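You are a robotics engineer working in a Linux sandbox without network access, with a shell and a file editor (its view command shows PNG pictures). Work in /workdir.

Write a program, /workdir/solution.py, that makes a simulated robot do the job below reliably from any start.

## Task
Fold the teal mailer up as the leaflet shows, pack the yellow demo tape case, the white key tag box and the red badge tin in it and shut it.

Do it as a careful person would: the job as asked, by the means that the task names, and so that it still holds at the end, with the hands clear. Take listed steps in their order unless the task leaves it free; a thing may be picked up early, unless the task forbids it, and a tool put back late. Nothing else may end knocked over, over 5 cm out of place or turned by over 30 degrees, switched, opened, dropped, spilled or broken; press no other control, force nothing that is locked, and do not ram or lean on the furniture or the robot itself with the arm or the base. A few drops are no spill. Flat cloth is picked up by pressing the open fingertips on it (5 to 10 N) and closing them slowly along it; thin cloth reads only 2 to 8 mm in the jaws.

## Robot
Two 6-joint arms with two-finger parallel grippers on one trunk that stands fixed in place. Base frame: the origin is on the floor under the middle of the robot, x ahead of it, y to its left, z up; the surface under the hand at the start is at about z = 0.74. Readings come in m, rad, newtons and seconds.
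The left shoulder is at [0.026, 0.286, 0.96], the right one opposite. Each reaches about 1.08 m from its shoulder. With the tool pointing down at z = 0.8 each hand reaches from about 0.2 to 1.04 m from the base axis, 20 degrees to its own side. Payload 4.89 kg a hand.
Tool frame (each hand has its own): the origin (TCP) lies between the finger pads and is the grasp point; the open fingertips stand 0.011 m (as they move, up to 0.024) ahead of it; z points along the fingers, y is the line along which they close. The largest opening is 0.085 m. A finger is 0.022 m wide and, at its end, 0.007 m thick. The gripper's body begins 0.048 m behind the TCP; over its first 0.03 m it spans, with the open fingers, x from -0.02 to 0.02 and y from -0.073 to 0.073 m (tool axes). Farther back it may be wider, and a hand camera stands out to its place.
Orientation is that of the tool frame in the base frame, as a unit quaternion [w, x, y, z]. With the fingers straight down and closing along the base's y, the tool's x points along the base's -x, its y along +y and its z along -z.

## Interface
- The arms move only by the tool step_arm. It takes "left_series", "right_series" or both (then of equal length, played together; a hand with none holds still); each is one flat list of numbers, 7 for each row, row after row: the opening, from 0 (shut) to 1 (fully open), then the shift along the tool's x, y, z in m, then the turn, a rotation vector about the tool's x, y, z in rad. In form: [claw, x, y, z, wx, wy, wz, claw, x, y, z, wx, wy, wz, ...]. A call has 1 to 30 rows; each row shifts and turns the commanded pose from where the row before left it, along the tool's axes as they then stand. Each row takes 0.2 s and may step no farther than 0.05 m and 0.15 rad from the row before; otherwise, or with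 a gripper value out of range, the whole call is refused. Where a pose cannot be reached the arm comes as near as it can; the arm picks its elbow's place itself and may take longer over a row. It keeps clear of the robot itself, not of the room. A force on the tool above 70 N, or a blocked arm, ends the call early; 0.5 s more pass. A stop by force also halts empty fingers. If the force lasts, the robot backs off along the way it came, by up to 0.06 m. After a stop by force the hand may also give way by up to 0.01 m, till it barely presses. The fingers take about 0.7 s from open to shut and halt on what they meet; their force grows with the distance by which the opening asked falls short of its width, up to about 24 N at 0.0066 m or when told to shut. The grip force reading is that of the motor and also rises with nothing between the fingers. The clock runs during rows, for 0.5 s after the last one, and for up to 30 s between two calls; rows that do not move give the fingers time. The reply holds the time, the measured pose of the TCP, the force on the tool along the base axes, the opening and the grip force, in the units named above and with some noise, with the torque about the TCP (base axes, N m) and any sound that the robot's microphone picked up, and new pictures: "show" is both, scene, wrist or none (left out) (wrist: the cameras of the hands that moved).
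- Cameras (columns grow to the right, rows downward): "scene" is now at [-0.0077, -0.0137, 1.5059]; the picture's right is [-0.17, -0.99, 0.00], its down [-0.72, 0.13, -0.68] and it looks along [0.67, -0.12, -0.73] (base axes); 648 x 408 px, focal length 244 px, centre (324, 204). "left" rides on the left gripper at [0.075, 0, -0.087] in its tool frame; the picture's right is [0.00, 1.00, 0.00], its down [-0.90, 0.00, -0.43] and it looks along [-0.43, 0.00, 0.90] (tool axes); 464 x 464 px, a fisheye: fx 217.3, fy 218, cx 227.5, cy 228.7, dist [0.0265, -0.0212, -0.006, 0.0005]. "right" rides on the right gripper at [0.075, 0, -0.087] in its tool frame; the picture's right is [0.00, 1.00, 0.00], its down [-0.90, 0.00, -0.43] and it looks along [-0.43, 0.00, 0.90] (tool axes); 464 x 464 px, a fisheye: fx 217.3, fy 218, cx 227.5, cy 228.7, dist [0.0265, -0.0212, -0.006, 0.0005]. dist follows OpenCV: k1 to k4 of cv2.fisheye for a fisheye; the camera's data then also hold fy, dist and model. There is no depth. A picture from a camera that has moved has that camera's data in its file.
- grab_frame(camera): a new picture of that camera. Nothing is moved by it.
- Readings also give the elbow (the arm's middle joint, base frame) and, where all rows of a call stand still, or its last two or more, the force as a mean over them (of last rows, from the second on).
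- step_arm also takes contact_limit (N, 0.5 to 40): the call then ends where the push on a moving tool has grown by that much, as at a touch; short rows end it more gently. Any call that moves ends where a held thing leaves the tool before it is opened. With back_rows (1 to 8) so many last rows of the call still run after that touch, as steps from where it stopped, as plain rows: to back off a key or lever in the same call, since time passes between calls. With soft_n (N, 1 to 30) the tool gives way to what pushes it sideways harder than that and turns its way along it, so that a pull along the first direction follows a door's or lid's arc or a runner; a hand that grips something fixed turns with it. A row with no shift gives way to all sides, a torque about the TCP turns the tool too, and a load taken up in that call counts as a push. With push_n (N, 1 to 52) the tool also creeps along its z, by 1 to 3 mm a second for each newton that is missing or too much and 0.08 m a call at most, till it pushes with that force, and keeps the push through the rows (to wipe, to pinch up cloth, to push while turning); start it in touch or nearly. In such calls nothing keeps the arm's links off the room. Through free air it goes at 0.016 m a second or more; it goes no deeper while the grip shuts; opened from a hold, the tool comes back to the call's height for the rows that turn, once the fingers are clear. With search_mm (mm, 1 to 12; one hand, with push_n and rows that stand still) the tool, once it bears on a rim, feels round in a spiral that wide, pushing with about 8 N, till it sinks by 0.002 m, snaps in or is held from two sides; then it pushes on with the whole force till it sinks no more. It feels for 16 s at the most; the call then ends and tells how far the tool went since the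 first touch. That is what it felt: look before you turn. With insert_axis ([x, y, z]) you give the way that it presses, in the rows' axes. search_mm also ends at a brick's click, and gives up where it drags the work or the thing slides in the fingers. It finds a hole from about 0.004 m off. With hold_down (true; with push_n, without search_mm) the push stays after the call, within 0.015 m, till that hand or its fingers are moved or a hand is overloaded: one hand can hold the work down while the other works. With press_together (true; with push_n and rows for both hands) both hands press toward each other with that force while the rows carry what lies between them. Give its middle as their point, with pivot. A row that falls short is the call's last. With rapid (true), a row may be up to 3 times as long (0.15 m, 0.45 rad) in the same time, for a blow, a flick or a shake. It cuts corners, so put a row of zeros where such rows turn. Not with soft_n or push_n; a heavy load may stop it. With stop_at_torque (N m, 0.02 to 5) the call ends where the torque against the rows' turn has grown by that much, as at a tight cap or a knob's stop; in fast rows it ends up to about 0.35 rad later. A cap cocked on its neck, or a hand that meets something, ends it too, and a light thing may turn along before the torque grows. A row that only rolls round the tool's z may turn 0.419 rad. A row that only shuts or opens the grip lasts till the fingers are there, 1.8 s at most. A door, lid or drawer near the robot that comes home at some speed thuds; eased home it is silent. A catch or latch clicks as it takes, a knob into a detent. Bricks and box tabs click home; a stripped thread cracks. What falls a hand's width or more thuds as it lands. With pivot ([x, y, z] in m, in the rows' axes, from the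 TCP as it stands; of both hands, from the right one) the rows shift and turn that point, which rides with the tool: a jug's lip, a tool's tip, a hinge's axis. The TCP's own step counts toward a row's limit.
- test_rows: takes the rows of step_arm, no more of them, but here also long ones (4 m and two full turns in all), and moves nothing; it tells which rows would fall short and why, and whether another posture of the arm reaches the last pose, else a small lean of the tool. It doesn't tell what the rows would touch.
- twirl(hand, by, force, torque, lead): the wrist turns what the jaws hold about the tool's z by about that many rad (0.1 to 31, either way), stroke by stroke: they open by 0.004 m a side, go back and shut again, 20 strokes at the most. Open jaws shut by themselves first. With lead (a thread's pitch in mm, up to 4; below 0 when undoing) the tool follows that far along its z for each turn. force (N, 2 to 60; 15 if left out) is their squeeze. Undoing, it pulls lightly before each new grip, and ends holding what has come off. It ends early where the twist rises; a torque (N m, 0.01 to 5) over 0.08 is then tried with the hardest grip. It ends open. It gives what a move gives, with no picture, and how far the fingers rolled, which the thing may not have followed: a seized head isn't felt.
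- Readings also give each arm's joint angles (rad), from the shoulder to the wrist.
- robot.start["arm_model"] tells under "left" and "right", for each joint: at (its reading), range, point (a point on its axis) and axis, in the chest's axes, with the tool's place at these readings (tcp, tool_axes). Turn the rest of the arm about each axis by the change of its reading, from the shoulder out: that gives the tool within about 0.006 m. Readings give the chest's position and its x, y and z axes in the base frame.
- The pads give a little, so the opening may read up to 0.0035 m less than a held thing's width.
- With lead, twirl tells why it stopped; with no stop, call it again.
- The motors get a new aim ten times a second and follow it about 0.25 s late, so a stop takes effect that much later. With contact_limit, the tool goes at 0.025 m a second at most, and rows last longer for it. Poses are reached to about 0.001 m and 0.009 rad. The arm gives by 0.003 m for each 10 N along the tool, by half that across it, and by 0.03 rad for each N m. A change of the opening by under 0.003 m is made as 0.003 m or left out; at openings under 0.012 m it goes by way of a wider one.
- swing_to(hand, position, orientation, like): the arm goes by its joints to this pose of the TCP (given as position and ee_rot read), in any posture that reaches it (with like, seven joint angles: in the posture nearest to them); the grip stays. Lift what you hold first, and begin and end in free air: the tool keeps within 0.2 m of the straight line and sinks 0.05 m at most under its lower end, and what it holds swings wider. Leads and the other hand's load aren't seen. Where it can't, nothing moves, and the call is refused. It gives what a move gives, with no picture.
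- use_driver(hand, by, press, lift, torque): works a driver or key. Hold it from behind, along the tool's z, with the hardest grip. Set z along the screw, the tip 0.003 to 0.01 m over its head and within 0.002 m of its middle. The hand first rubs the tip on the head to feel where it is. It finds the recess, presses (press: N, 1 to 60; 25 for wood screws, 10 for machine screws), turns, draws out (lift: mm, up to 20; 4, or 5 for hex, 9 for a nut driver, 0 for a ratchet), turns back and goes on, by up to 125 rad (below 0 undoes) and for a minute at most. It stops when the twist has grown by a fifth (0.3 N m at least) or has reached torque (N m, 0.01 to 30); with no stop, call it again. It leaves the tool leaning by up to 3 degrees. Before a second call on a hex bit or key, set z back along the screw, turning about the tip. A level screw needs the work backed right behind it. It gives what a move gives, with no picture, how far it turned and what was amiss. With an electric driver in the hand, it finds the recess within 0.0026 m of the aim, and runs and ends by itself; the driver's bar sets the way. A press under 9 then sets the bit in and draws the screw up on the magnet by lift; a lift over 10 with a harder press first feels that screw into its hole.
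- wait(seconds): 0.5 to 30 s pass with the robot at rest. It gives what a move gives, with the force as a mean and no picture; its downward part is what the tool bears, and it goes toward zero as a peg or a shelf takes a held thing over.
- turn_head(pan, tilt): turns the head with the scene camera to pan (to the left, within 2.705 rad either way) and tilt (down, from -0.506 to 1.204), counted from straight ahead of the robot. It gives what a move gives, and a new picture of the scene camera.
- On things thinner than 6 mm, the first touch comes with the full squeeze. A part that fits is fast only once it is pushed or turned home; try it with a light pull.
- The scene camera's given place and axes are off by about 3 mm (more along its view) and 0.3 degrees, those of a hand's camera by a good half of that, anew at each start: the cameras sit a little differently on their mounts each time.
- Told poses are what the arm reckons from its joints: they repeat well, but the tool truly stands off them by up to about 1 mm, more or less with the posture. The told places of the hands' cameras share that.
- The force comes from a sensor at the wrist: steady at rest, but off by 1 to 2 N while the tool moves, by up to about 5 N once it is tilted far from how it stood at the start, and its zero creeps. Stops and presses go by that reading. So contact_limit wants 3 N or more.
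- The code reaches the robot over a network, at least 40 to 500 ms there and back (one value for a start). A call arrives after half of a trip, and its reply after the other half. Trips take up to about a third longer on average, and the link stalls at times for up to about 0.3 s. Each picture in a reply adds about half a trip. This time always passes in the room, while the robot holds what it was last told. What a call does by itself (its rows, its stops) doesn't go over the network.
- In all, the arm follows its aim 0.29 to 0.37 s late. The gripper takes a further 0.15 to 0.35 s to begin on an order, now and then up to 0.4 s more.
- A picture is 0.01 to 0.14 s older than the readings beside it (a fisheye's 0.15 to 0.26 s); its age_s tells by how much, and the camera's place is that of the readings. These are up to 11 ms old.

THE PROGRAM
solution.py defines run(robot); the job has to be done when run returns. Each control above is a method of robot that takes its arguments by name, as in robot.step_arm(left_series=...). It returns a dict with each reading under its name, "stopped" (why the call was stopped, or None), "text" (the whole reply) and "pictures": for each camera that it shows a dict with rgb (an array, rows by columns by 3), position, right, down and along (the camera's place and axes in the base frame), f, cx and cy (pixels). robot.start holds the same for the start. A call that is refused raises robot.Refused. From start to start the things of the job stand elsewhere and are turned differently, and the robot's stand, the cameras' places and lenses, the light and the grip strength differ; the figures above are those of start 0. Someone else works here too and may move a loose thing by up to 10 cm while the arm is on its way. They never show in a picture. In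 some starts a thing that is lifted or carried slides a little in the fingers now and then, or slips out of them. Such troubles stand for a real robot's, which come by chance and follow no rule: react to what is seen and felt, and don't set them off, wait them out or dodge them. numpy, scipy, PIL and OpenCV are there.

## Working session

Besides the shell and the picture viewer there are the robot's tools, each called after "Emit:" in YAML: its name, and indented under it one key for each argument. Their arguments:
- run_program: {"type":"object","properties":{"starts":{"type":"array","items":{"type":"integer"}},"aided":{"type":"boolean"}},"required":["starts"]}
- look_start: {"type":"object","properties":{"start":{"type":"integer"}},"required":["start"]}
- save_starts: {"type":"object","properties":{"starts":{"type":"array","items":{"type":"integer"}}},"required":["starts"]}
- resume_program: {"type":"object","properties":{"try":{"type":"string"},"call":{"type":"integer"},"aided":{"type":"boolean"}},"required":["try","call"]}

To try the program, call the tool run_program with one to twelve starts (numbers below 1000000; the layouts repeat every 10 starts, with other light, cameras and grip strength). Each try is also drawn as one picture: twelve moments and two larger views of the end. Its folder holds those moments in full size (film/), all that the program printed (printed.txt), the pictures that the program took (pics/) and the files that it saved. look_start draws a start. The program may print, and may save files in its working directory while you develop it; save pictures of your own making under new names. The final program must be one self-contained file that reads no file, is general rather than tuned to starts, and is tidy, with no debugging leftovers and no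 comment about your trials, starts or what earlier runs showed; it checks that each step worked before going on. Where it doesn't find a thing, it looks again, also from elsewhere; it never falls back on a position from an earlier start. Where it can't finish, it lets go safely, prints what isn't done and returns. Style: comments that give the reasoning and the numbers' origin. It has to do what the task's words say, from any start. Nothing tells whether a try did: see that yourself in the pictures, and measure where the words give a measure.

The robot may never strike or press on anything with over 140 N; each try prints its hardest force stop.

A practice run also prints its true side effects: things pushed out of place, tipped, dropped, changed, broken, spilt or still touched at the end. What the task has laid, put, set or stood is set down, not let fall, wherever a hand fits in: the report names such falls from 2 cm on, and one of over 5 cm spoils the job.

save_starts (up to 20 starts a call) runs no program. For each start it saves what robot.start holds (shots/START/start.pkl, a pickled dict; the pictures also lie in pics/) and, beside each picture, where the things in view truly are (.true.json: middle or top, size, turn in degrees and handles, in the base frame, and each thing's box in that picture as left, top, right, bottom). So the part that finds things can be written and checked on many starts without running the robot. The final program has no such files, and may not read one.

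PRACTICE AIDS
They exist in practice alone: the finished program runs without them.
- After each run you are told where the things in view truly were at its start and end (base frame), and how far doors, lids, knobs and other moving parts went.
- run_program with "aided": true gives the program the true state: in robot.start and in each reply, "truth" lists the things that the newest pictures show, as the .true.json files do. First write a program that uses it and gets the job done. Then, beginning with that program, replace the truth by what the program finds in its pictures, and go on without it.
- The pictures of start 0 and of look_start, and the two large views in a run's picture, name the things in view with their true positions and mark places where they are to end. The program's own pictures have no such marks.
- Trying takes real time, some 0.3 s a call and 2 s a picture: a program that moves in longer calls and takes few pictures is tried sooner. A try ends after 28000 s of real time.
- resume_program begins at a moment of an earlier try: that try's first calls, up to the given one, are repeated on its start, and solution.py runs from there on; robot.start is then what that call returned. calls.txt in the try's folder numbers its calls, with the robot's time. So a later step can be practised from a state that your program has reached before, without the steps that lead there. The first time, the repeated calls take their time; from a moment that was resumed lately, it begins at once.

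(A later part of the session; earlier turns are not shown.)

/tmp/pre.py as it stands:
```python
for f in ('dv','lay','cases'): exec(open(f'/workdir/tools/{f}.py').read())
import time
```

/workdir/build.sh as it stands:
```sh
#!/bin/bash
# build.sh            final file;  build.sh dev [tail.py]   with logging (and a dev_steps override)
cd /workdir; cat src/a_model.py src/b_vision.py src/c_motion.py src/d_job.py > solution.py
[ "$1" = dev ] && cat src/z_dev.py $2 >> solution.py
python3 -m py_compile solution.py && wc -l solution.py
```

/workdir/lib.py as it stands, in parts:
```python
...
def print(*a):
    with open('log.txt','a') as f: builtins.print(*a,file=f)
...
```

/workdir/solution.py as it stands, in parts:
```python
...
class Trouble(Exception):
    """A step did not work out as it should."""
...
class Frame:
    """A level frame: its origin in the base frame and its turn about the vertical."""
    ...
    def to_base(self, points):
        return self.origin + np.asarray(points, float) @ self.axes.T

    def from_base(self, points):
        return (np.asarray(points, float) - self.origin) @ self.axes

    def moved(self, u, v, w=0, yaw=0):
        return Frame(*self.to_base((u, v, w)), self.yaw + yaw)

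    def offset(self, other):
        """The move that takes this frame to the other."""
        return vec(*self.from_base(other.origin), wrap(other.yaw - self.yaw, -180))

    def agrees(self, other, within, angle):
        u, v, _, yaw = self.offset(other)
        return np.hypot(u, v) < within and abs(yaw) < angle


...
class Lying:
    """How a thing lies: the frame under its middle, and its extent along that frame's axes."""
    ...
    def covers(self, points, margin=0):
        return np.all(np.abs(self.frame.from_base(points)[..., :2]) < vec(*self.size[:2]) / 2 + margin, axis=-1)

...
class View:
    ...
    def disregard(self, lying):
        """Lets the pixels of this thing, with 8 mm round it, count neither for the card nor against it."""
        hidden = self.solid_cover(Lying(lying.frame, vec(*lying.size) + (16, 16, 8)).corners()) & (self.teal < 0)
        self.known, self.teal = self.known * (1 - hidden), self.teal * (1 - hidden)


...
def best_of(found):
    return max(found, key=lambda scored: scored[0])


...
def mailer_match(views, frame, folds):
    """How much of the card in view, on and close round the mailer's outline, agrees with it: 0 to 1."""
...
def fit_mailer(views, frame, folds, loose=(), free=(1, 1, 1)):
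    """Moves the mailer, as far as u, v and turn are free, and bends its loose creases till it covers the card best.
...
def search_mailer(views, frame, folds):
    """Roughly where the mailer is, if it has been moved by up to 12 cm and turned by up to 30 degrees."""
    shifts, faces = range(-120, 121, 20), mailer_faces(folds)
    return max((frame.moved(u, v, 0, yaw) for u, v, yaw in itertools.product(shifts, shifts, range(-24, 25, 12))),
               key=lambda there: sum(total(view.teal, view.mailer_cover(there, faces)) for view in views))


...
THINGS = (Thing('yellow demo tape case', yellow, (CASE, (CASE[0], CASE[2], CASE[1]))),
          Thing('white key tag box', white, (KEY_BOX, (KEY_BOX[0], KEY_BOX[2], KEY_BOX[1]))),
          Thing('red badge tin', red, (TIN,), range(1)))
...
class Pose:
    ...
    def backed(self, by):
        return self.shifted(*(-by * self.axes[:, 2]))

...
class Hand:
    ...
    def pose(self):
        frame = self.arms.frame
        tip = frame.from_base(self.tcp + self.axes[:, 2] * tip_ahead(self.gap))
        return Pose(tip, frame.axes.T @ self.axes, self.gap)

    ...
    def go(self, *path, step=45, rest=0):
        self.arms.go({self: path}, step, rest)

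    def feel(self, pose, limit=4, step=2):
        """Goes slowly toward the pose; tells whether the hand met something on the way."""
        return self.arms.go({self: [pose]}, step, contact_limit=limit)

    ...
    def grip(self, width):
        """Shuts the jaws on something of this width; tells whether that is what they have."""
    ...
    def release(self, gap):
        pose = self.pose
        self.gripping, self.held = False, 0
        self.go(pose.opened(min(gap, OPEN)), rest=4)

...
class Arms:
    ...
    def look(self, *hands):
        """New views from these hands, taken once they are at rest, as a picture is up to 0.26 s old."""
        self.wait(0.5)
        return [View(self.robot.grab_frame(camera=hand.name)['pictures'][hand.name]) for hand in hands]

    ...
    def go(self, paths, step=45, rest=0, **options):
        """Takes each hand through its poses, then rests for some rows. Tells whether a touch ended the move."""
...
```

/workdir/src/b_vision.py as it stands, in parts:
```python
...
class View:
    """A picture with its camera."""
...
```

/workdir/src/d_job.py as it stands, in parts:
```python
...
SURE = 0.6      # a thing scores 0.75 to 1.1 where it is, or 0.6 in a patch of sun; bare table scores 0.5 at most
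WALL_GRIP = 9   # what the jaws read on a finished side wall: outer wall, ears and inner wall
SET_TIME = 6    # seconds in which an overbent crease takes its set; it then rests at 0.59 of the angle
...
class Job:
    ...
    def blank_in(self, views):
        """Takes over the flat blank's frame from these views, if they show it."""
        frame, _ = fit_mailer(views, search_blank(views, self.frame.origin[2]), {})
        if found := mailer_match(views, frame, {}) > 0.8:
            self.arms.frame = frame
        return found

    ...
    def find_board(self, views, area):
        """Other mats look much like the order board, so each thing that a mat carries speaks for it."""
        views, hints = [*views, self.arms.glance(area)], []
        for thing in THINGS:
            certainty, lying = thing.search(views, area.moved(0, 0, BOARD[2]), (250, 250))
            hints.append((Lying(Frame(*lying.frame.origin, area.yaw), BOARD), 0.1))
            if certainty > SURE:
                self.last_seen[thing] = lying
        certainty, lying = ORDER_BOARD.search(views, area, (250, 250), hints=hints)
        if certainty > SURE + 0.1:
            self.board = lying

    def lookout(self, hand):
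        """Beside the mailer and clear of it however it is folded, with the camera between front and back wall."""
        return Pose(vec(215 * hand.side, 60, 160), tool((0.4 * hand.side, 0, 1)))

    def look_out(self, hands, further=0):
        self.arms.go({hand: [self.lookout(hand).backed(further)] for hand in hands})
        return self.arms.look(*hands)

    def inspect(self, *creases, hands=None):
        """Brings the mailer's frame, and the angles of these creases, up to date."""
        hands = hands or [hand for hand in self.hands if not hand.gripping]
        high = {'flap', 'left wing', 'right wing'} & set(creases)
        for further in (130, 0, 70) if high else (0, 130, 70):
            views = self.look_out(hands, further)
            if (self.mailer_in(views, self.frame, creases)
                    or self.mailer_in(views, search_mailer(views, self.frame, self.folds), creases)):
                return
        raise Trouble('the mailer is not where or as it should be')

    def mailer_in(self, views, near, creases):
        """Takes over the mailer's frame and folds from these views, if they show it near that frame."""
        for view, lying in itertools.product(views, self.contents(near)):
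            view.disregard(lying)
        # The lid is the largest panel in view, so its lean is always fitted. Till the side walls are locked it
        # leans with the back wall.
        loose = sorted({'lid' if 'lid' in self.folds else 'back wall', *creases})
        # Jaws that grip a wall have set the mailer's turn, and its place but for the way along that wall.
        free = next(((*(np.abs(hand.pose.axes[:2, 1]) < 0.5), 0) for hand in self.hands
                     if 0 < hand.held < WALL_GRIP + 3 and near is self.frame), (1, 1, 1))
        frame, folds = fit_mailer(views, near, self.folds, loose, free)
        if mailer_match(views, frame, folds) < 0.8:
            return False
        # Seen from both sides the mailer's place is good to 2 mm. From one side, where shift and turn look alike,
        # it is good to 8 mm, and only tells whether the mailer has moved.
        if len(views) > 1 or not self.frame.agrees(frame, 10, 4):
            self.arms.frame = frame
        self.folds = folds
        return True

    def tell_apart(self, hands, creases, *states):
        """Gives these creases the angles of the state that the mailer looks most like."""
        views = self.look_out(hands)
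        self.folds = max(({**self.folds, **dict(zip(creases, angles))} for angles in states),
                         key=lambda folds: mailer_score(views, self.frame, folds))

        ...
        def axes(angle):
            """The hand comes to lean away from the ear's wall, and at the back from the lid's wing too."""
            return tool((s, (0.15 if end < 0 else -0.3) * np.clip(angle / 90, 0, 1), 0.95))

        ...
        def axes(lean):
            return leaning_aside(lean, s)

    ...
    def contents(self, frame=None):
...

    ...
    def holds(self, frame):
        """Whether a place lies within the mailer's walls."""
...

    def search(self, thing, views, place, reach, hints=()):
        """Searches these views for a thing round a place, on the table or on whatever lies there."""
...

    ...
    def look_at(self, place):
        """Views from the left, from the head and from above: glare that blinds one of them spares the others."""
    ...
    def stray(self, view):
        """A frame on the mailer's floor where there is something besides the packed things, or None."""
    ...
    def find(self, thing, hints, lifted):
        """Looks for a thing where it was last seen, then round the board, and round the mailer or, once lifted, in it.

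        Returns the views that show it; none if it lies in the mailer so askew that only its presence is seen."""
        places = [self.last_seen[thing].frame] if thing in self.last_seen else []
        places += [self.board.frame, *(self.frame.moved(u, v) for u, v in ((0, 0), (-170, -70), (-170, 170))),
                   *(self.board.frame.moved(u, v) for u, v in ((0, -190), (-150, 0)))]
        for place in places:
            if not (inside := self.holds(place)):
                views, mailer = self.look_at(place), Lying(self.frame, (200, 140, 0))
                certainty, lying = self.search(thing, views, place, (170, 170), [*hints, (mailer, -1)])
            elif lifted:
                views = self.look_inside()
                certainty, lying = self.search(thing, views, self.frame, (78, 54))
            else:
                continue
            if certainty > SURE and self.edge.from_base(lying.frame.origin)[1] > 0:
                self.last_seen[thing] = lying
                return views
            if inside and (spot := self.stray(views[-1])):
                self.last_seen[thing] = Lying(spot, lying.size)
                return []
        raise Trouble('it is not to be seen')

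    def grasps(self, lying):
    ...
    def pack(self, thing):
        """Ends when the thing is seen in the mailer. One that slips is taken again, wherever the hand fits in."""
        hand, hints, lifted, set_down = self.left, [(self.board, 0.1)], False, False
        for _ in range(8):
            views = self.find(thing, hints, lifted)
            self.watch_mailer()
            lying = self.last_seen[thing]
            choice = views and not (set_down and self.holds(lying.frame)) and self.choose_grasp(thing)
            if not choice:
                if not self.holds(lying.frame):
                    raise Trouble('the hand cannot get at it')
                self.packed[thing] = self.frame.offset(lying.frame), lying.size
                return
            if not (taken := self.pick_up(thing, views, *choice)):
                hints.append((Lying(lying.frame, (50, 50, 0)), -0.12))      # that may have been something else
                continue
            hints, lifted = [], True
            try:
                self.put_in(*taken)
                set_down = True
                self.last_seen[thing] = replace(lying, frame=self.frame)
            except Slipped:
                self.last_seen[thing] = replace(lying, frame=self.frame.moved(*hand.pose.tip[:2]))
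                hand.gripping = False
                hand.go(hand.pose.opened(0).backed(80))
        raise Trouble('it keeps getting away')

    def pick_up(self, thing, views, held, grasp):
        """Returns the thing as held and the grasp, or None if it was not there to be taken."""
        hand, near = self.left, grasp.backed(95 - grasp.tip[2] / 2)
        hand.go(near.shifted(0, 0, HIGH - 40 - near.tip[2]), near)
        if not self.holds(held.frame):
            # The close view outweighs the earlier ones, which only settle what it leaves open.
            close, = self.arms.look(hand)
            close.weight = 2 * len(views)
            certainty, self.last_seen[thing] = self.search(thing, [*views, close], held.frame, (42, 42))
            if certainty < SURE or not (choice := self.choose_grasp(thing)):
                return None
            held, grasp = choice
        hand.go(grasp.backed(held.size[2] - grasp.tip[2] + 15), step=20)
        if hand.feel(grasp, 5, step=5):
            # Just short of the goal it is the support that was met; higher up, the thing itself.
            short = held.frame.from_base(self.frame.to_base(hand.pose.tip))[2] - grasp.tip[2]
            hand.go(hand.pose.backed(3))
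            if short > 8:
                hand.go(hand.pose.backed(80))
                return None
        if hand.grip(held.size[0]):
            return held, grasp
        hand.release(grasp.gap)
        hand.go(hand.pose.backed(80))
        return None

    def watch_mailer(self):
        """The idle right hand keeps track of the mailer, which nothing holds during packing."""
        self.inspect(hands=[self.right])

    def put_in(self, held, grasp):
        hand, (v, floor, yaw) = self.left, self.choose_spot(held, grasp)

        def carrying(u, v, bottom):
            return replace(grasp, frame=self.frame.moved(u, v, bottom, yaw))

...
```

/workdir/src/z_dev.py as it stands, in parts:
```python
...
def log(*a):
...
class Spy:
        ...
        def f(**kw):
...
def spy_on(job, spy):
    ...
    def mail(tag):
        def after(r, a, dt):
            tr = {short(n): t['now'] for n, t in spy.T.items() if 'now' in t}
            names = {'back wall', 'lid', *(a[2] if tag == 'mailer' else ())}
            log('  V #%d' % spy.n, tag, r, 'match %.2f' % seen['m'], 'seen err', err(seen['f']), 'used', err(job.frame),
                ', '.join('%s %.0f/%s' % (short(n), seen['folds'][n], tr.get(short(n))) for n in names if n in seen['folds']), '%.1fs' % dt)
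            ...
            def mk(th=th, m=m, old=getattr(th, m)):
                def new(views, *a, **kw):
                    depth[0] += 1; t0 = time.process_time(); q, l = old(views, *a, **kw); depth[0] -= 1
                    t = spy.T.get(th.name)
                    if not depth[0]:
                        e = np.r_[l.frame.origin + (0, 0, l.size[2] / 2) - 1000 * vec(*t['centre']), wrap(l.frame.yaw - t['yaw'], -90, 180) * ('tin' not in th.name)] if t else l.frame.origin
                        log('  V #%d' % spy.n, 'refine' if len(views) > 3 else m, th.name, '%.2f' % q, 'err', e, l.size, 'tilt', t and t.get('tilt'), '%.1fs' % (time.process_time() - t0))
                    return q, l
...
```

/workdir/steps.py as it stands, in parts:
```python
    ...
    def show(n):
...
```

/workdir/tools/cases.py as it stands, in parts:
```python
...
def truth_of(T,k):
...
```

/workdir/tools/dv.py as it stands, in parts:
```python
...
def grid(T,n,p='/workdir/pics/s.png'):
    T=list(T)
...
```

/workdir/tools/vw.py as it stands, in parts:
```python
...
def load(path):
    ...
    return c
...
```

View /workdir/pics/s.png

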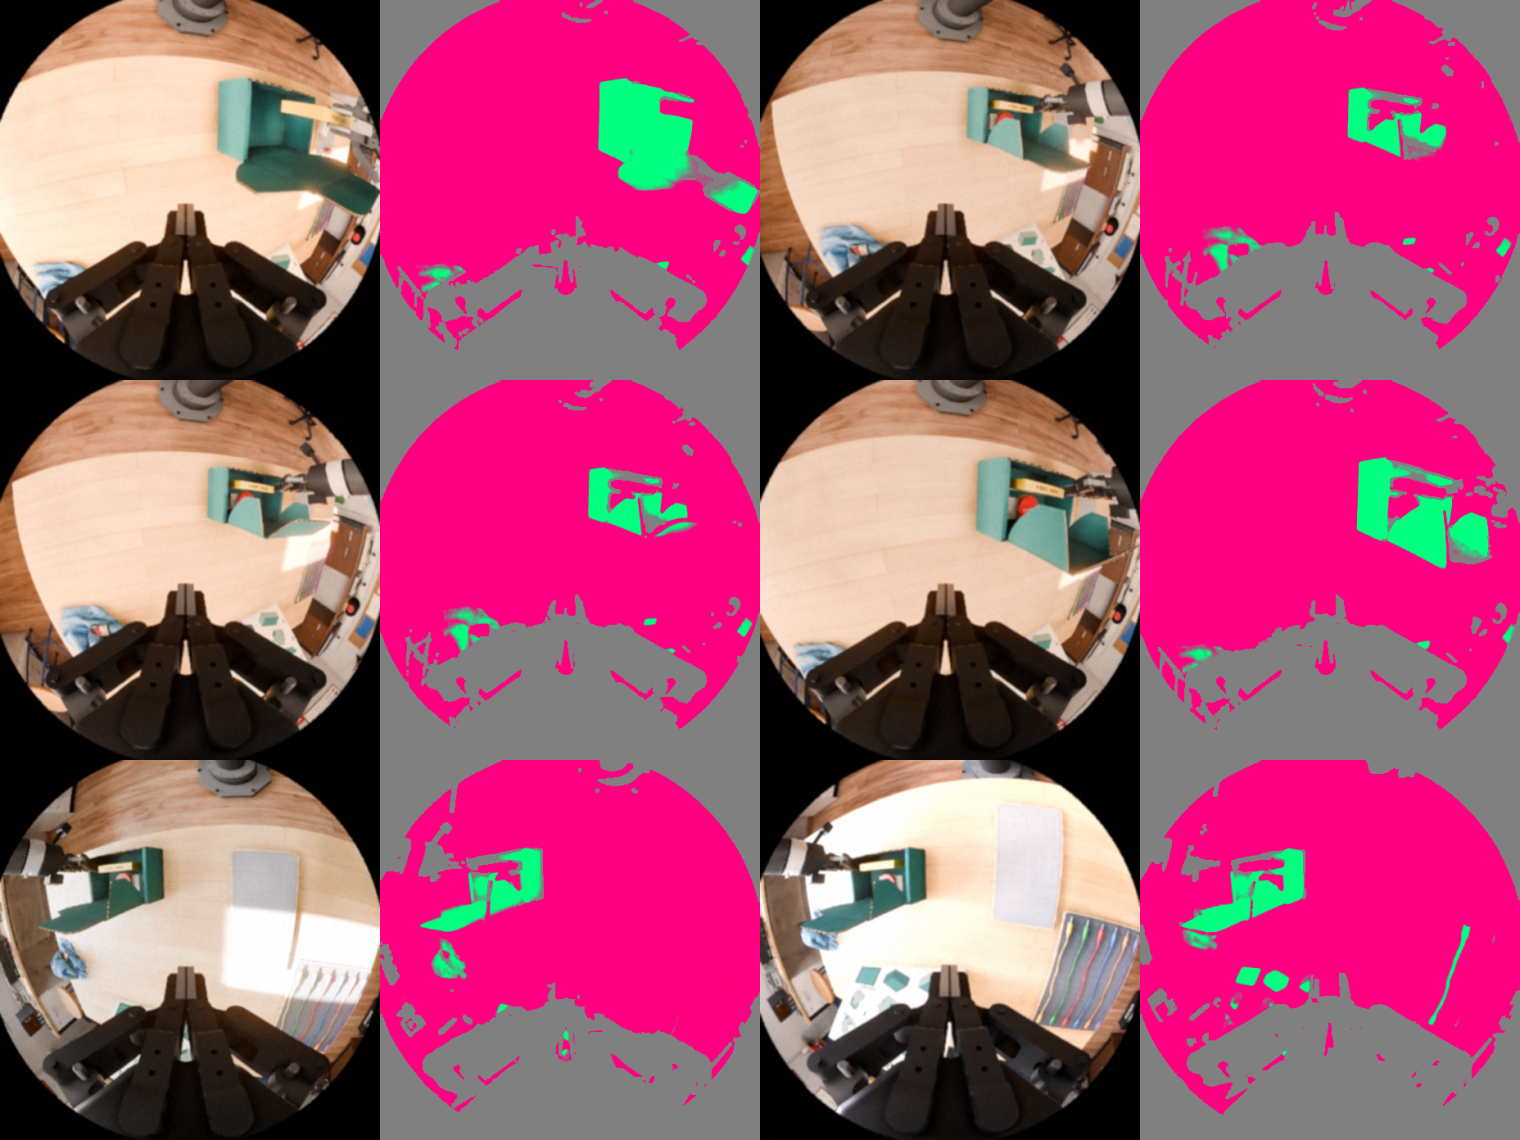

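```bash
cd /workdir && python3 - <<'E'
s=open('src/d_job.py').read()
def rep(a,b):
    global s
    assert s.count(a)==1,(s.count(a),a); s=s.replace(a,b)
a=s.index("    def inspect(self"); b=s.index("    def tell_apart(")
s=s[:a]+'''    def inspect(self, *creases, hands=None):
        """Brings the mailer's frame, and the angles of these creases, up to date."""
        hands, found = hands or [hand for hand in self.hands if not hand.gripping], []
        high = {'flap', 'left wing', 'right wing'} & set(creases)
        for further in (130, 0, 70) if high else (0, 130, 70):
            views = self.look_out(hands, further)
            found.append(self.mailer_in(views, self.frame, creases))
            if found[-1][0] < CLEAR:
                found.append(self.mailer_in(views, search_mailer(views, self.frame, self.folds), creases))
            if found[-1][0] >= CLEAR:
                break
        # The glow of a sunlit table can veil a shaded panel from every side; then the best view has to do.
        match, frame, self.folds = best_of(found)
        if match < CLEAR - 0.12:
            raise Trouble('the mailer is not where or as it should be')
        # Seen from both sides the mailer's place is good to 2 mm. From one side, where shift and turn look alike,
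        # it is good to 8 mm, and only tells whether the mailer has moved.
        if len(hands) > 1 or not self.frame.agrees(frame, 10, 4):
            self.arms.frame = frame

    def mailer_in(self, views, near, creases):
        """How well these views show the mailer near that frame, with the frame and the folds that they show."""
        for view, lying in itertools.product(views, self.contents(near)):
            view.disregard(lying)
        # The lid is the largest panel in view, so its lean is always fitted. Till the side walls are locked it
        # leans with the back wall.
        loose = sorted({'lid' if 'lid' in self.folds else 'back wall', *creases})
        # Jaws that grip a wall have set the mailer's turn, and its place but for the way along that wall.
        free = next(((*(np.abs(hand.pose.axes[:2, 1]) < 0.5), 0) for hand in self.hands
                     if 0 < hand.held < WALL_GRIP + 3 and near is self.frame), (1, 1, 1))
        frame, folds = fit_mailer(views, near, self.folds, loose, free)
        return mailer_match(views, frame, folds), frame, folds

'''+s[b:]
rep("WALL_GRIP = 9 ","CLEAR = 0.8     # a mailer that is where and as it is thought to be matches its pictures by 0.85 to 0.98\nWALL_GRIP = 9 ")
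rep("mailer_match(views, frame, {}) > 0.8:","mailer_match(views, frame, {}) > CLEAR:")
rep("mailer_match(views, frame, {}) > 0.8\n","mailer_match(views, frame, {}) > CLEAR\n")
a=s.index("        hand.go(grasp.backed(held.size[2] - grasp.tip[2] + 15), step=20)"); b=s.index("    def watch_mailer(")
s=s[:a]+'''        hand.go(grasp.backed(held.size[2] - grasp.tip[2] + 15), step=20)
        if self.reach_down(held, grasp) and not self.has_shifted(thing, held):
            if hand.grip(held.size[0]):
                return held, grasp
            hand.release(grasp.gap)
        hand.go(hand.pose.backed(80))
        return None

    def reach_down(self, held, grasp):
        """Feels its way to the grasp. Just short of it, it is the support that is met; higher up, the thing itself."""
        hand = self.left
        if not hand.feel(grasp, 5, step=5):
            return True
        short = held.frame.from_base(self.frame.to_base(hand.pose.tip))[2] - grasp.tip[2]
        hand.go(hand.pose.backed(3))
        return short < 8

    def has_shifted(self, thing, held):
        """Whether the thing is seen out of the jaws' middle; taken by its end, it would not go into the mailer."""
        certainty, lying = self.search(thing, self.arms.look(self.left), held.frame, (60, 60))
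        return certainty > SURE + 0.15 and np.hypot(*held.frame.offset(lying.frame)[:2]) > 12

'''+s[b:]
open('src/d_job.py','w').write(s)
s=open('src/z_dev.py').read()
rep("log('  V #%d' % spy.n, tag, r, 'match","log('  V #%d' % spy.n, tag, r if tag != 'mailer' else '', 'match")
rep("'refine' if len(views) > 3 else m","'refine' if len(views) > 3 else 'last' if len(views) == 1 else m")
open('src/z_dev.py','w').write(s)
E
./build.sh && awk 'length>120{print FILENAME": "FNR}' solution.py; cat resume.sh; cat tools/slip_tail.py; cut -d'|' -f1,2 runs/077_start109/state.txt
```

```text
1580 solution.py
#!/bin/bash
# resume.sh RUN 'step words' : builds a dev solution that goes on from that step; prints the call number
cd /workdir; L=$(grep "^[0-9]*|[^|]*$2" runs/$1*/state.txt | tail -1); IFS='|' read n name st <<< "$L"
echo "def dev_steps(job, spy): return restore(job, spy, $n, '$name', $st)" > /tmp/tail.py; [ -n "$3" ] && cat $3 >> /tmp/tail.py
./build.sh dev /tmp/tail.py; echo call $n
_steps = dev_steps
def dev_steps(job, spy):
    out = _steps(job, spy)
    put, count = job.put_in, {}
    def put_in(*a):
        k = len(job.packed); thing = THINGS[k]; plan = PLAN.get(k, [])
        if not plan: return put(*a)
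        j, share = plan.pop(0); n = [0]; call = job.arms.call
        def bad(control, **kw):
            if control == 'step_arm' and 'left_series' in kw:
                n[0] += 1
                if n[0] == j + 1:
                    rows = np.reshape(kw['left_series'], (-1, 7)); r = max(1, int(len(rows) * share))
                    rows = np.vstack([rows[:r], [[min(1, (job.left.held + 30) / 85), 0, 0, 0, 0, 0, 0]], [[0, 0, 0, 0, 0, 0, 0]] * 1])[-30:]
                    call(control, left_series=[float(x) for x in rows[:-1].ravel()]); job.arms.wait(0.5)
                    call(control, left_series=[0.0] * 21)
                    job.arms.reply = {**job.arms.reply, 'stopped': 'x', 'text': 'stopped in row %d: the held thing left the tool' % r}
                    log('== SLIP', thing.name, j, share); return
            call(control, **kw)
        job.arms.call = bad
        try: return put(*a)
        finally: del job.arms.call
    job.put_in = put_in
    return out[:STEPS]
0|find the mailer, the table edge and the order board
5|draw the blank to the table edge
20|fold up the back and front walls
70|fold in the ears
117|fold and lock the side walls
179|pack the yellow demo tape case
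222|pack the white key tag box
265|pack the red badge tin
329|fold the wings and the flap of the lid
394|shut the lid
```

```bash
cd /workdir && python3 - <<'E'
s=open('src/d_job.py').read()
a='''            if found[-1][0] < CLEAR:
                found.append(self.mailer_in(views, search_mailer(views, self.frame, self.folds), creases))
            if found[-1][0] >= CLEAR:
                break
'''
b='''            if found[-1][0] > CLEAR:
                break
            if (elsewhere := self.mailer_in(views, search_mailer(views, self.frame, self.folds), creases))[0] > CLEAR:
                found.append(elsewhere)
                break
'''
assert a in s; open('src/d_job.py','w').write(s.replace(a,b))
E
./build.sh && awk 'length>120{print FILENAME": "FNR}' solution.py
(echo "PLAN={0:[(1,0.6)],1:[(1,0.9)],2:[(1,0.8)]}; STEPS=3"; cat tools/slip_tail.py) > /tmp/slip.py; ./resume.sh 077_start109 'pack the yellow' /tmp/slip.py
```

```text
1581 solution.py
1740 solution.py
call 179
```

Emit:
resume_program:
  try: "runs/077_start109"
  call: 179
  aided: true

```text
start 109: the program ran to its end; ended at 706 s after 217 calls; force stops 0; side effects: none; picture: runs/078_start109/film.png
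truly, at the start (base frame, m): teal mailer middle [0.707, -0.2, 0.741], turned -78.0 degrees; yellow demo tape case middle [0.875, 0.123, 0.783], turned -89.0 degrees; teal mailer inside top [0.711, -0.199, 0.743], turned -78.0 degrees; white key tag box middle [0.69, 0.075, 0.757], turned 152.0 degrees; red badge tin middle [0.795, 0.121, 0.758], turned -89.0 degrees; teal mailer front wall middle [0.615, -0.219, 0.741], turned to -0.0 degrees (shut 90.0, open 0.0); teal mailer right front ear middle [0.639, -0.333, 0.741], turned to -0.0 degrees (shut 90.0, open 0.0); teal mailer right outer wall middle [0.733, -0.326, 0.741], turned to -0.0 degrees (shut 90.0, open 0.0); teal mailer right wall top middle [0.74, -0.364, 0.741], turned to 0.0 degrees (shut 90.0, open 0.0); teal mailer left front ear middle [0.592, -0.104, 0.741], turned to -0.0 degrees (shut 90.0, open 0.0); teal mailer right inner wall middle [0.748, -0.402, 0.741], turned to 0.0 degrees (shut 90.0, open 0.0); teal mailer back wall middle [0.8, -0.181, 0.741], turned to -0.0 degrees (shut 90.0, open 0.0); teal mailer right back ear middle [0.821, -0.295, 0.741], turned to 0.0 degrees (shut 90.0, open 0.0); teal mailer left outer wall middle [0.681, -0.074, 0.741], turned to -0.0 degrees (shut 90.0, open 0.0); teal mailer left wall top middle [0.673, -0.035, 0.741], turned to 0.0 degrees (shut 90.0, open 0.0); teal mailer left back ear middle [0.775, -0.067, 0.741], turned to 0.0 degrees (shut 90.0, open 0.0)
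truly, at the end (base frame, m): teal mailer middle [0.703, -0.201, 0.741], turned -91.0 degrees; yellow demo tape case middle [0.682, -0.196, 0.777], turned -93.0 degrees; teal mailer inside top [0.707, -0.201, 0.743], turned -91.0 degrees; white key tag box middle [0.723, -0.204, 0.751], turned 88.0 degrees; red badge tin middle [0.722, -0.204, 0.769], turned -86.0 degrees; teal mailer right lid wing middle [0.762, -0.311, 0.87], turned to 0.0 degrees (shut 90.0, open 0.0); teal mailer left lid wing middle [0.768, -0.094, 0.87], turned to 0.0 degrees (shut 90.0, open 0.0); teal mailer left wall top middle [0.705, -0.11, 0.812], turned to 91.8 degrees (shut 90.0, open 0.0); teal mailer right wall top middle [0.701, -0.291, 0.812], turned to 93.8 degrees (shut 90.0, open 0.0); teal mailer left outer wall middle [0.706, -0.107, 0.777], turned to 89.6 degrees (shut 90.0, open 0.0); teal mailer left front ear middle [0.673, -0.11, 0.775], turned to 89.5 degrees (shut 90.0, open 0.0); teal mailer left inner wall middle [0.705, -0.114, 0.777], turned to 87.6 degrees (shut 90.0, open 0.0); teal mailer left back ear middle [0.738, -0.111, 0.776], turned to 89.5 degrees (shut 90.0, open 0.0); teal mailer right back ear middle [0.734, -0.291, 0.776], turned to 89.5 degrees (shut 90.0, open 0.0); teal mailer right outer wall middle [0.701, -0.294, 0.777], turned to 89.6 degrees (shut 90.0, open 0.0); teal mailer right inner wall middle [0.701, -0.287, 0.777], turned to 85.7 degrees (shut 90.0, open 0.0)
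truly, parts that move: teal mailer front wall turns from 90 (shut) to 0 (open) degrees: -0 at the start, -2.6 to 147.4 on the way, 90.3 at the end; teal mailer right front ear turns from 90 (shut) to 0 (open) degrees: -0 at the start, -25.8 to 168 on the way, 89.8 at the end; teal mailer right outer wall turns from 90 (shut) to 0 (open) degrees: -0 at the start, -0 to 90.3 on the way, 89.6 at the end; teal mailer right wall top turns from 90 (shut) to 0 (open) degrees: 0 at the start, -1.2 to 99.5 on the way, 93.8 at the end; teal mailer left front ear turns from 90 (shut) to 0 (open) degrees: -0 at the start, -25.8 to 163.6 on the way, 89.5 at the end; teal mailer right inner wall turns from 90 (shut) to 0 (open) degrees: 0 at the start, 0 to 107.9 on the way, 85.7 at the end; teal mailer back wall turns from 90 (shut) to 0 (open) degrees: -0 at the start, -1 to 162.2 on the way, 89.3 at the end; teal mailer right back ear turns from 90 (shut) to 0 (open) degrees: 0 at the start, -77.4 to 147.5 on the way, 89.5 at the end
The mailer is folded, packed and shut.
```

```bash
cd /workdir; grep -E 'search|refine|last|EXC|SLIP|heard|^==' runs/078_start109/log.txt | cut -c1-170; cat > /tmp/j.py <<'E'
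exec(open('/tmp/pre.py').read())
d='/workdir/runs/'+sys.argv[1]
fs=[f for f in sorted(glob.glob(d+'/pics/*.png')) if not f.split('/')[-1].startswith('000') and 'scene' not in f]
G=list(zip([json.loads(l)['n'] for l in open(d+'/truth.txt')][::-1],fs[::-1])); G=dict(G)
T=[cv2.resize(np.uint8(View(load(G[int(m)])).rgb),(300,300),interpolation=cv2.INTER_AREA) for m in re.findall(r'V #(\d+) last',open(d+'/log.txt').read())]
grid(T,4)
E
python3 /tmp/j.py 078_start109
```

```text
== pack the yellow demo tape case
  V #187 search yellow demo tape case 0.77 err [ 2.8 -1.1  0.5  1.5] (109, 17, 69) tilt 0 3.4s
  V #194 refine yellow demo tape case 0.77 err [ 0.4 -2.5  0.5  0.2] (109, 17, 69) tilt 0 1.0s
  V #199 last yellow demo tape case 0.88 err [ 0.4 -1.7  0.5  0.2] (109, 17, 69) tilt 0 0.5s
== SLIP yellow demo tape case 1 0.6
  V #214 search yellow demo tape case 0.62 err [ 8.5 -1.2 -7.4 -6.5] (109, 17, 69) tilt 8 2.7s
  V #222 refine yellow demo tape case 0.66 err [-1.3 -4.8 -7.4  1. ] (109, 17, 69) tilt 8 1.1s
  V #227 last yellow demo tape case 0.68 err [10.2  0.1 -7.4 11. ] (109, 17, 69) tilt 8 0.4s
  V #249 search yellow demo tape case 1.06 err [-0.7 -1.   0.4 -0.2] (109, 17, 69) tilt 0 0.8s
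== pack the white key tag box
  V #260 search white key tag box 1.09 err [ 3.3 -4.1  0.5 -0.8] (74, 40, 17) tilt 0 1.9s
  V #267 refine white key tag box 1.02 err [2.5 0.4 0.5 0.5] (74, 40, 17) tilt 0 0.8s
  V #272 last white key tag box 1.04 err [ 2.5  1.9  0.5 -0.8] (74, 40, 17) tilt 0 0.4s
#275 t558 l [-278.6  -15.7  108.5] F [ 0.8 -0.1  0.1] gap 84.9 heard: thud
== SLIP white key tag box 1 0.9
  V #287 search white key tag box 0.98 err [ 3.3 -2.2  0.5  0.2] (74, 40, 17) tilt 0 2.2s
  V #294 refine white key tag box 1.11 err [ 1.9 -1.4  0.5  0.2] (74, 40, 17) tilt 0 0.8s
  V #299 last white key tag box 1.01 err [ 2.7 -1.6  0.5  0.2] (74, 40, 17) tilt 0 0.5s
  V #321 search white key tag box 1.08 err [ 0.4 -2.3  0.4 -0.5] (74, 40, 17) tilt 0 0.8s
== pack the red badge tin
  V #332 search red badge tin 0.83 err [ 2.  -2.7  0.   0. ] (54, 54, 18) tilt 0 0.6s
  V #339 refine red badge tin 0.81 err [ 2.7 -1.2  0.   0. ] (54, 54, 18) tilt 0 0.4s
  V #344 last red badge tin 0.98 err [ 3.5 -0.4  0.   0. ] (54, 54, 18) tilt 0 0.2s
#347 t648 l [-325.5   33.6  113.9] F [0.8 0.4 0.2] gap 84.9 heard: thud
== SLIP red badge tin 1 0.8
  V #359 search red badge tin 1.04 err [ 3.  -2.8  0.   0. ] (54, 54, 18) tilt 0 0.5s
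  V #366 refine red badge tin 1.04 err [ 2.4 -1.1  0.   0. ] (54, 54, 18) tilt 0 0.3s
  V #371 last red badge tin 1.02 err [ 2.6 -0.4  0.   0. ] (54, 54, 18) tilt 0 0.2s
  V #393 search red badge tin 1.09 err [-0.1 -2.3 -0.1  0. ] (54, 54, 18) tilt 0 0.4s
```

View /workdir/pics/s.png

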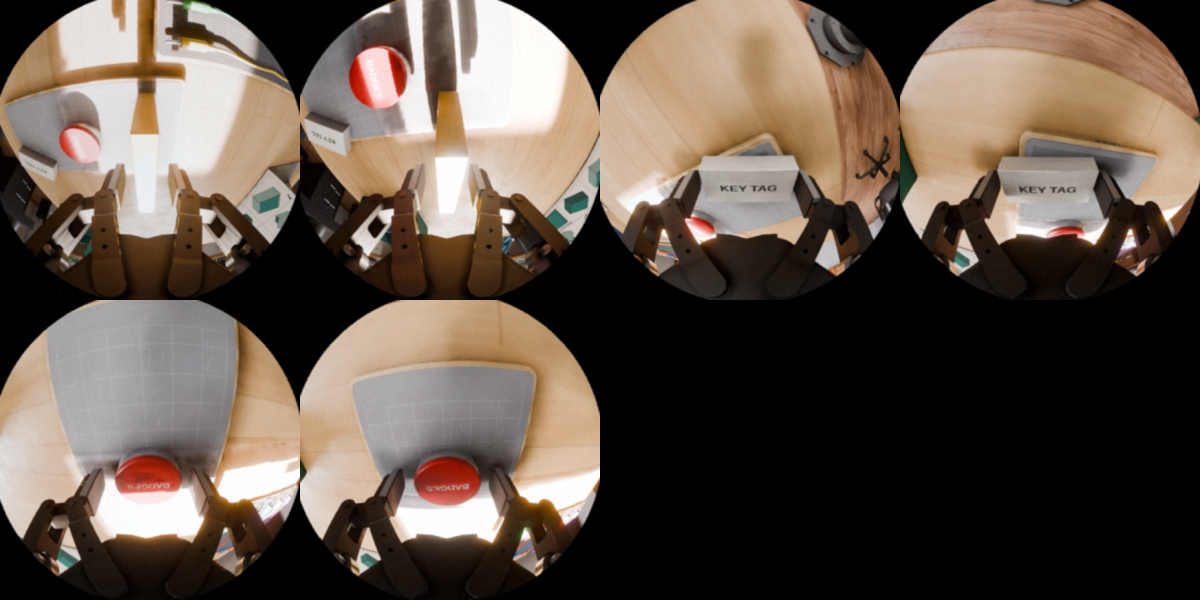

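```bash
cd /workdir && python3 - <<'E'
s=open('src/d_job.py').read()
def rep(a,b):
    global s
    assert s.count(a)==1,(s.count(a),a); s=s.replace(a,b)
rep('''        for place in places:
            if not (inside''','''        doubtful = [(0, None, None)]
        for place in places:
            if not (inside''')
rep('''            if certainty > SURE and self.edge.from_base(lying.frame.origin)[1] > 0:
                self.last_seen[thing] = lying
                return views
            if inside and (spot := self.stray(views[-1])):
                self.last_seen[thing] = Lying(spot, lying.size)
                return []
        raise Trouble('it is not to be seen')
''','''            if certainty > SURE:
                return lying, views
            if not inside:
                doubtful.append((certainty, lying, views))
            elif spot := self.stray(views[-1]):
                return Lying(spot, lying.size), []
        # A thing that lies tilted in glare can fall just short; the close look before the grasp settles that.
        certainty, *found = best_of(doubtful)
        if certainty < SURE - 0.1:
            raise Trouble('it is not to be seen')
        return found
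''')
rep('''                views, mailer = self.look_at(place), Lying(self.frame, (200, 140, 0))
                certainty, lying = self.search(thing, views, place, (170, 170), [*hints, (mailer, -1)])
''','''                views = self.look_at(place)
                certainty, lying = self.search(thing, views, place, (170, 170), hints + barred)
''')
rep('''        doubtful = [(0, None, None)]
''','''        mailer, floor = Lying(self.frame, (200, 140, 0)), Lying(self.edge.moved(0, -500), (3000, 1000, 0))
        barred, doubtful = [(mailer, -1), (floor, -1)], []
''')
rep('''        Returns the views that show it; none if it lies in the mailer so askew that only its presence is seen."""''',
    '''        Returns how it lies and the views that show it; none if it is in the mailer, but too askew to be made out."""''')
rep('''            views = self.find(thing, hints, lifted)
            self.watch_mailer()
            lying = self.last_seen[thing]
''','''            lying, views = self.find(thing, hints, lifted)
            self.last_seen[thing] = lying
            self.watch_mailer()
''')
open('src/d_job.py','w').write(s)
E
./build.sh && awk 'length>120{print FILENAME": "FNR}' solution.py; sed -n '/# ---- packing/,/def watch_mailer/p' src/d_job.py; cat > /tmp/unused.py <<'E'
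import ast,re
s=open('/workdir/solution.py').read(); t=ast.parse(s)
names=[n.name for n in ast.walk(t) if isinstance(n,(ast.FunctionDef,ast.ClassDef))]+[x.id for n in t.body if isinstance(n,ast.Assign) for g in n.targets for x in ast.walk(g) if isinstance(x,ast.Name)]
print('unused',[n for n in names if len(re.findall(r'\b'+n+r'\b',s))<2])
import builtins,symtable
g={}; exec(s,g)
def walk(tb):
    for sy in tb.get_symbols():
        if sy.is_global() and sy.is_referenced() and sy.get_name() not in g and not hasattr(builtins,sy.get_name()): print('undefined',sy.get_name(),tb.get_name())
    for c in tb.get_children(): walk(c)
walk(symtable.symtable(s,'s','exec'))
print('attrs',[a for a in set(re.findall(r'self\.(\w+)\(',s)) if a not in names])
E
python3 /tmp/unused.py
```

```text
1587 solution.py
    # ---- packing

    def contents(self, frame=None):
        return [Lying((frame or self.frame).moved(*offset), size) for offset, size in self.packed.values()]

    def walls(self):
        """The open mailer as solids: its four walls, the lid with its wings, and the flap."""
        parts = [(0, -HALF_V, (187, 3, 74)), (-WALL_U, 0, (12, 118, 74)), (WALL_U, 0, (12, 118, 74)),
                 (0, HALF_V + 3, (187, 9, 74)), (0, HALF_V + 3, (160, 9, 252))]
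        return [Lying(self.frame.moved(u, v), size) for u, v, size in parts] + [
            Lying(self.frame.moved(0, HALF_V + 3, 76), (288, 9, 105))]

    def holds(self, frame):
        """Whether a place lies within the mailer's walls."""
        return Lying(self.frame, (170, 118, 0)).covers(frame.origin)

    def search(self, thing, views, place, reach, hints=()):
        """Searches these views for a thing round a place, on the table or on whatever lies there."""
        supports = [Lying(self.frame, (170, 118, CARD)), self.board, *self.contents()]
        area = Frame(*place.origin[:2], self.frame.origin[2], self.frame.yaw)
        return thing.search(views, area, reach, supports, hints)

    def look_inside(self):
        """Views into the mailer from its left, where neither the lid nor the standing case is in the way."""
        hand, views = self.left, []
        beside = Pose(vec(-220, -15, 150), leaning(15, 180))
        if hand.pose.tip[0] < -150:
            hand.go(beside)
        for u in (-20, 30):
            hand.go(replace(beside, tip=vec(u, -12, 105)))
            views += self.arms.look(hand)
        hand.go(beside)
        return views

    def look_at(self, place):
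        """Views from the left, from the head and from above: glare that blinds one of them spares the others."""
        hand = self.left

        def look_from(*aside):
            away = place.origin[:2] + aside - hand.first_axis
            post = hand.first_axis + unit(away) * min(np.linalg.norm(away), 820)    # its reach at this height
            hand.go(Pose(HIGH * UP, tool(UP), OPEN, Frame(*post, self.board.top(), -90)))
            return self.arms.look(hand)

        hand.go(hand.pose.shifted(0, 0, max(0, HIGH - 40 - hand.pose.tip[2])))
        return [*look_from(-30, 170), self.arms.glance(place), *look_from(0, 0)]

    def stray(self, view):
        """A frame on the mailer's floor where there is something besides the packed things, or None."""
        for lying in self.contents():
            view.disregard(lying)
        floor, grain = self.frame.moved(0, 0, CARD + 10), 2
        uncovered = view.plan(np.float32(view.teal < -0.5), floor, (80, 50), grain)
        share, frame = peak(cv2.blur(uncovered, (30 // grain,) * 2), floor, grain)
        return frame.moved(0, 0, -10) if share > 0.8 else None

    def find(self, thing, hints, lifted):
        """Looks for a thing where it was last seen, then round the board, and round the mailer or, once lifted, in it.

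        Returns how it lies and the views that show it; none if it is in the mailer, but too askew to be made out."""
        places = [self.last_seen[thing].frame] if thing in self.last_seen else []
        places += [self.board.frame, *(self.frame.moved(u, v) for u, v in ((0, 0), (-170, -70), (-170, 170))),
                   *(self.board.frame.moved(u, v) for u, v in ((0, -190), (-150, 0)))]
        mailer, floor = Lying(self.frame, (200, 140, 0)), Lying(self.edge.moved(0, -500), (3000, 1000, 0))
        barred, doubtful = [(mailer, -1), (floor, -1)], []
        for place in places:
            if not (inside := self.holds(place)):
                views = self.look_at(place)
                certainty, lying = self.search(thing, views, place, (170, 170), hints + barred)
            elif lifted:
                views = self.look_inside()
                certainty, lying = self.search(thing, views, self.frame, (78, 54))
            else:
                continue
            if certainty > SURE:
                return lying, views
            if not inside:
                doubtful.append((certainty, lying, views))
            elif spot := self.stray(views[-1]):
                return Lying(spot, lying.size), []
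        # A thing that lies tilted in glare can fall just short; the close look before the grasp settles that.
        certainty, *found = best_of(doubtful)
        if certainty < SURE - 0.1:
            raise Trouble('it is not to be seen')
        return found

    def grasps(self, lying):
        """The ways to take a thing, each as the thing turned so that the jaws close along its u, and the pose.

        The jaws' links, 145 mm across when wide open, fit into the mailer only lengthwise. So the key box is taken
        by its length, which leaves the front of the mailer to the case."""
        (length, width, height), turned = lying.size, self.frame.offset(lying.frame)[3]
        if length == width:
            size, yaws = lying.size, np.arange(-120, 90, 30)
        elif length < OPEN - 8:
            size, yaws = lying.size, turned + vec(0, 180)
        else:
            size, yaws = (width, length, height), turned + vec(90, -90)
        # Leaning gives reach, and keeps the hand's body off the upright lid.
        for lean, yaw in itertools.product((16, 28) if size[0] < 30 else (8,), sorted(wrap(yaws, -180), key=abs)):
            if -150 < yaw < 85:     # from beyond these the wrist's travel would not last to the mailer
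                frame = Frame(*lying.frame.origin, self.frame.yaw + yaw)
                gap = min(OPEN, size[0] + (12 if self.holds(frame) else 24))
                yield Lying(frame, size), Pose(vec(0, 0, max(4, height - 20)), leaning(lean), gap, frame)

    @staticmethod
    def clearance(pose, solids):
        points = pose.frame.to_base(pose.hull())
        return min((solid.distance(points) for solid in solids), default=np.inf)

    def choose_grasp(self, thing):
        """The thing as it would be held and the grasp with the most room, or None if the hand cannot get at it."""
        others = [lying for other, lying in self.last_seen.items() if other is not thing and other not in self.packed]
        solids, best = self.walls() + self.contents() + others, None
        most = -3 if self.holds(self.last_seen[thing].frame) else 0     # the mailer gives way to a finger's graze
        for held, grasp in self.grasps(self.last_seen[thing]):
            room = min(10, *(self.clearance(grasp.backed(by), solids) for by in (0, 50, 100)))
            if room > most and self.left.reaches(grasp.backed(100), grasp):
                most, best = room, (held, grasp)
        return best

    def choose_spot(self, held, grasp):
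        """Where to set a thing down, midway between the side walls: its v, the height of its support and its turn.

        The case stands along the front, short of where the flap comes down; the flat things are stacked behind it.
        A case that has fallen flat goes in lengthwise, against the back wall."""
        width, length, height = held.size
        yaw, depth = (-90, width) if width < 30 else (0, length)
        wish = -28 if width < 30 else 19
        places = range(round(depth / 2) - 46, 54 - round(depth / 2)) or [5]
        for v in sorted(places, key=lambda v: abs(v - wish)):
            spot = Lying(self.frame.moved(0, v, CARD, yaw), held.size)
            under = max((other for other in self.contents() if spot.overlaps(other)), key=Lying.top, default=None)
            floor = under.top() - self.frame.origin[2] if under else CARD
            hand = replace(grasp, gap=width + 9, frame=self.frame.moved(0, v, floor, yaw))
            if (floor + height < LID_HINGE and (not under or under.covers(spot.frame.origin, -4))
                    and self.clearance(hand, self.contents()) > 2):
                return v, floor, yaw
        raise Trouble('there is no room for it in the mailer')

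    def pack(self, thing):
        """Ends when the thing is seen in the mailer. One that slips is taken again, wherever the hand fits in."""
        hand, hints, lifted, set_down = self.left, [(self.board, 0.1)], False, False
        for _ in range(8):
            lying, views = self.find(thing, hints, lifted)
            self.last_seen[thing] = lying
            self.watch_mailer()
            choice = views and not (set_down and self.holds(lying.frame)) and self.choose_grasp(thing)
            if not choice:
                if not self.holds(lying.frame):
                    raise Trouble('the hand cannot get at it')
                self.packed[thing] = self.frame.offset(lying.frame), lying.size
                return
            if not (taken := self.pick_up(thing, views, *choice)):
                hints.append((Lying(lying.frame, (50, 50, 0)), -0.12))      # that may have been something else
                continue
            hints, lifted = [], True
            try:
                self.put_in(*taken)
                set_down = True
                self.last_seen[thing] = replace(lying, frame=self.frame)
            except Slipped:
                self.last_seen[thing] = replace(lying, frame=self.frame.moved(*hand.pose.tip[:2]))
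                hand.gripping = False
                hand.go(hand.pose.opened(0).backed(80))
        raise Trouble('it keeps getting away')

    def pick_up(self, thing, views, held, grasp):
        """Returns the thing as held and the grasp, or None if it was not there to be taken."""
        hand, near = self.left, grasp.backed(95 - grasp.tip[2] / 2)
        hand.go(near.shifted(0, 0, HIGH - 40 - near.tip[2]), near)
        if not self.holds(held.frame):
            # The close view outweighs the earlier ones, which only settle what it leaves open.
            close, = self.arms.look(hand)
            close.weight = 2 * len(views)
            certainty, self.last_seen[thing] = self.search(thing, [*views, close], held.frame, (42, 42))
            if certainty < SURE or not (choice := self.choose_grasp(thing)):
                return None
            held, grasp = choice
        hand.go(grasp.backed(held.size[2] - grasp.tip[2] + 15), step=20)
        if self.reach_down(held, grasp) and not self.has_shifted(thing, held):
            if hand.grip(held.size[0]):
                return held, grasp
            hand.release(grasp.gap)
        hand.go(hand.pose.backed(80))
        return None

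    def reach_down(self, held, grasp):
        """Feels its way to the grasp. Just short of it, it is the support that is met; higher up, the thing itself."""
        hand = self.left
        if not hand.feel(grasp, 5, step=5):
            return True
        short = held.frame.from_base(self.frame.to_base(hand.pose.tip))[2] - grasp.tip[2]
        hand.go(hand.pose.backed(3))
        return short < 8

    def has_shifted(self, thing, held):
        """Whether the thing is seen out of the jaws' middle; taken by its end, it would not go into the mailer."""
        certainty, lying = self.search(thing, self.arms.look(self.left), held.frame, (60, 60))
        return certainty > SURE + 0.15 and np.hypot(*held.frame.offset(lying.frame)[:2]) > 12

    def watch_mailer(self):
unused ['run']
undefined name top
undefined panel top
undefined u top
undefined v top
undefined self top
attrs ['colour']
```

```bash
cd /workdir && python3 - <<'E'
s=open('src/d_job.py').read()
def rep(a,b):
    global s
    assert s.count(a)==1,(s.count(a),a); s=s.replace(a,b)
rep('''            if not choice:
                if not self.holds(lying.frame):
                    raise Trouble('the hand cannot get at it')
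                self.packed[thing] = self.frame.offset(lying.frame), lying.size
                return
            if not (taken := self.pick_up(thing, views, *choice)):
''','''            if not choice and self.holds(lying.frame):
                self.packed[thing] = self.frame.offset(lying.frame), lying.size
                return
            if not (taken := choice and self.pick_up(thing, views, *choice)):
''')
rep("raise Trouble('it keeps getting away')","raise Trouble('the hand cannot get at it, or keeps losing it')")
rep('''        certainty, lying = self.search(thing, self.arms.look(self.left), held.frame, (60, 60))
        return certainty > SURE + 0.15 and np.hypot(*held.frame.offset(lying.frame)[:2]) > 12
''','''        middle = Lying(held.frame, (24, 24, 0))
        certainty, lying = self.search(thing, self.arms.look(self.left), held.frame, (60, 60), [(middle, 0.1)])
        return certainty > SURE + 0.15 and not middle.covers(lying.frame.origin)
''')
open('src/d_job.py','w').write(s)
E
./build.sh && awk 'length>120{print FILENAME": "FNR}' solution.py; python3 /tmp/unused.py | head -1; rm -rf bak/src_079; cp -r src bak/src_079; cp solution.py bak/final_079.py
cat > /tmp/k.py <<'E'
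# would the last look notice a shifted thing, and keep quiet on an unshifted one?
exec(open('/tmp/pre.py').read())
d='/workdir/runs/078_start109'
fs=[f for f in sorted(glob.glob(d+'/pics/*.png')) if not f.split('/')[-1].startswith('000') and 'scene' not in f]
J=[json.loads(l) for l in open(d+'/truth.txt')]; G={j['n']:(f,j['T']) for j,f in zip(J[::-1],fs[::-1])}
for n,name in re.findall(r'V #(\d+) last (.*?) \d',open(d+'/log.txt').read()):
    f,T=G[int(n)]; k=NAMES.index(name); t,_=truth_of(T,k); v=VW(f); o=[]
    for du,dv in ((0,0),(25,0),(-25,0),(40,0),(-40,0),(0,20)):
        fr=t.frame.moved(du,dv); mid=Lying(fr,(24,24,0))
        q,l=THINGS[k].search([v],Frame(*fr.origin[:2],749,-90),(60,60),(),[(mid,0.1)]); o.append('%.2f%s'%(q,'!' if q>.75 and not mid.covers(l.frame.origin) else ' '))
    print(n,name,*o)
E
python3 /tmp/k.py
```

```text
1586 solution.py
unused ['run']
199 yellow demo tape case 0.99  0.88! 0.89! 0.88! 0.89! 0.87!
227 yellow demo tape case 0.78  0.72  0.70  0.67  0.70  0.75 
272 white key tag box 1.14  1.03! 1.04! 1.04! 1.04! 1.04!
299 white key tag box 1.11  1.01! 1.01! 1.01! 1.01! 1.01!
344 red badge tin 1.08  0.98! 0.98! 0.98! 0.98! 0.98!
371 red badge tin 1.12  1.02! 1.02! 1.02! 1.02! 1.02!
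```

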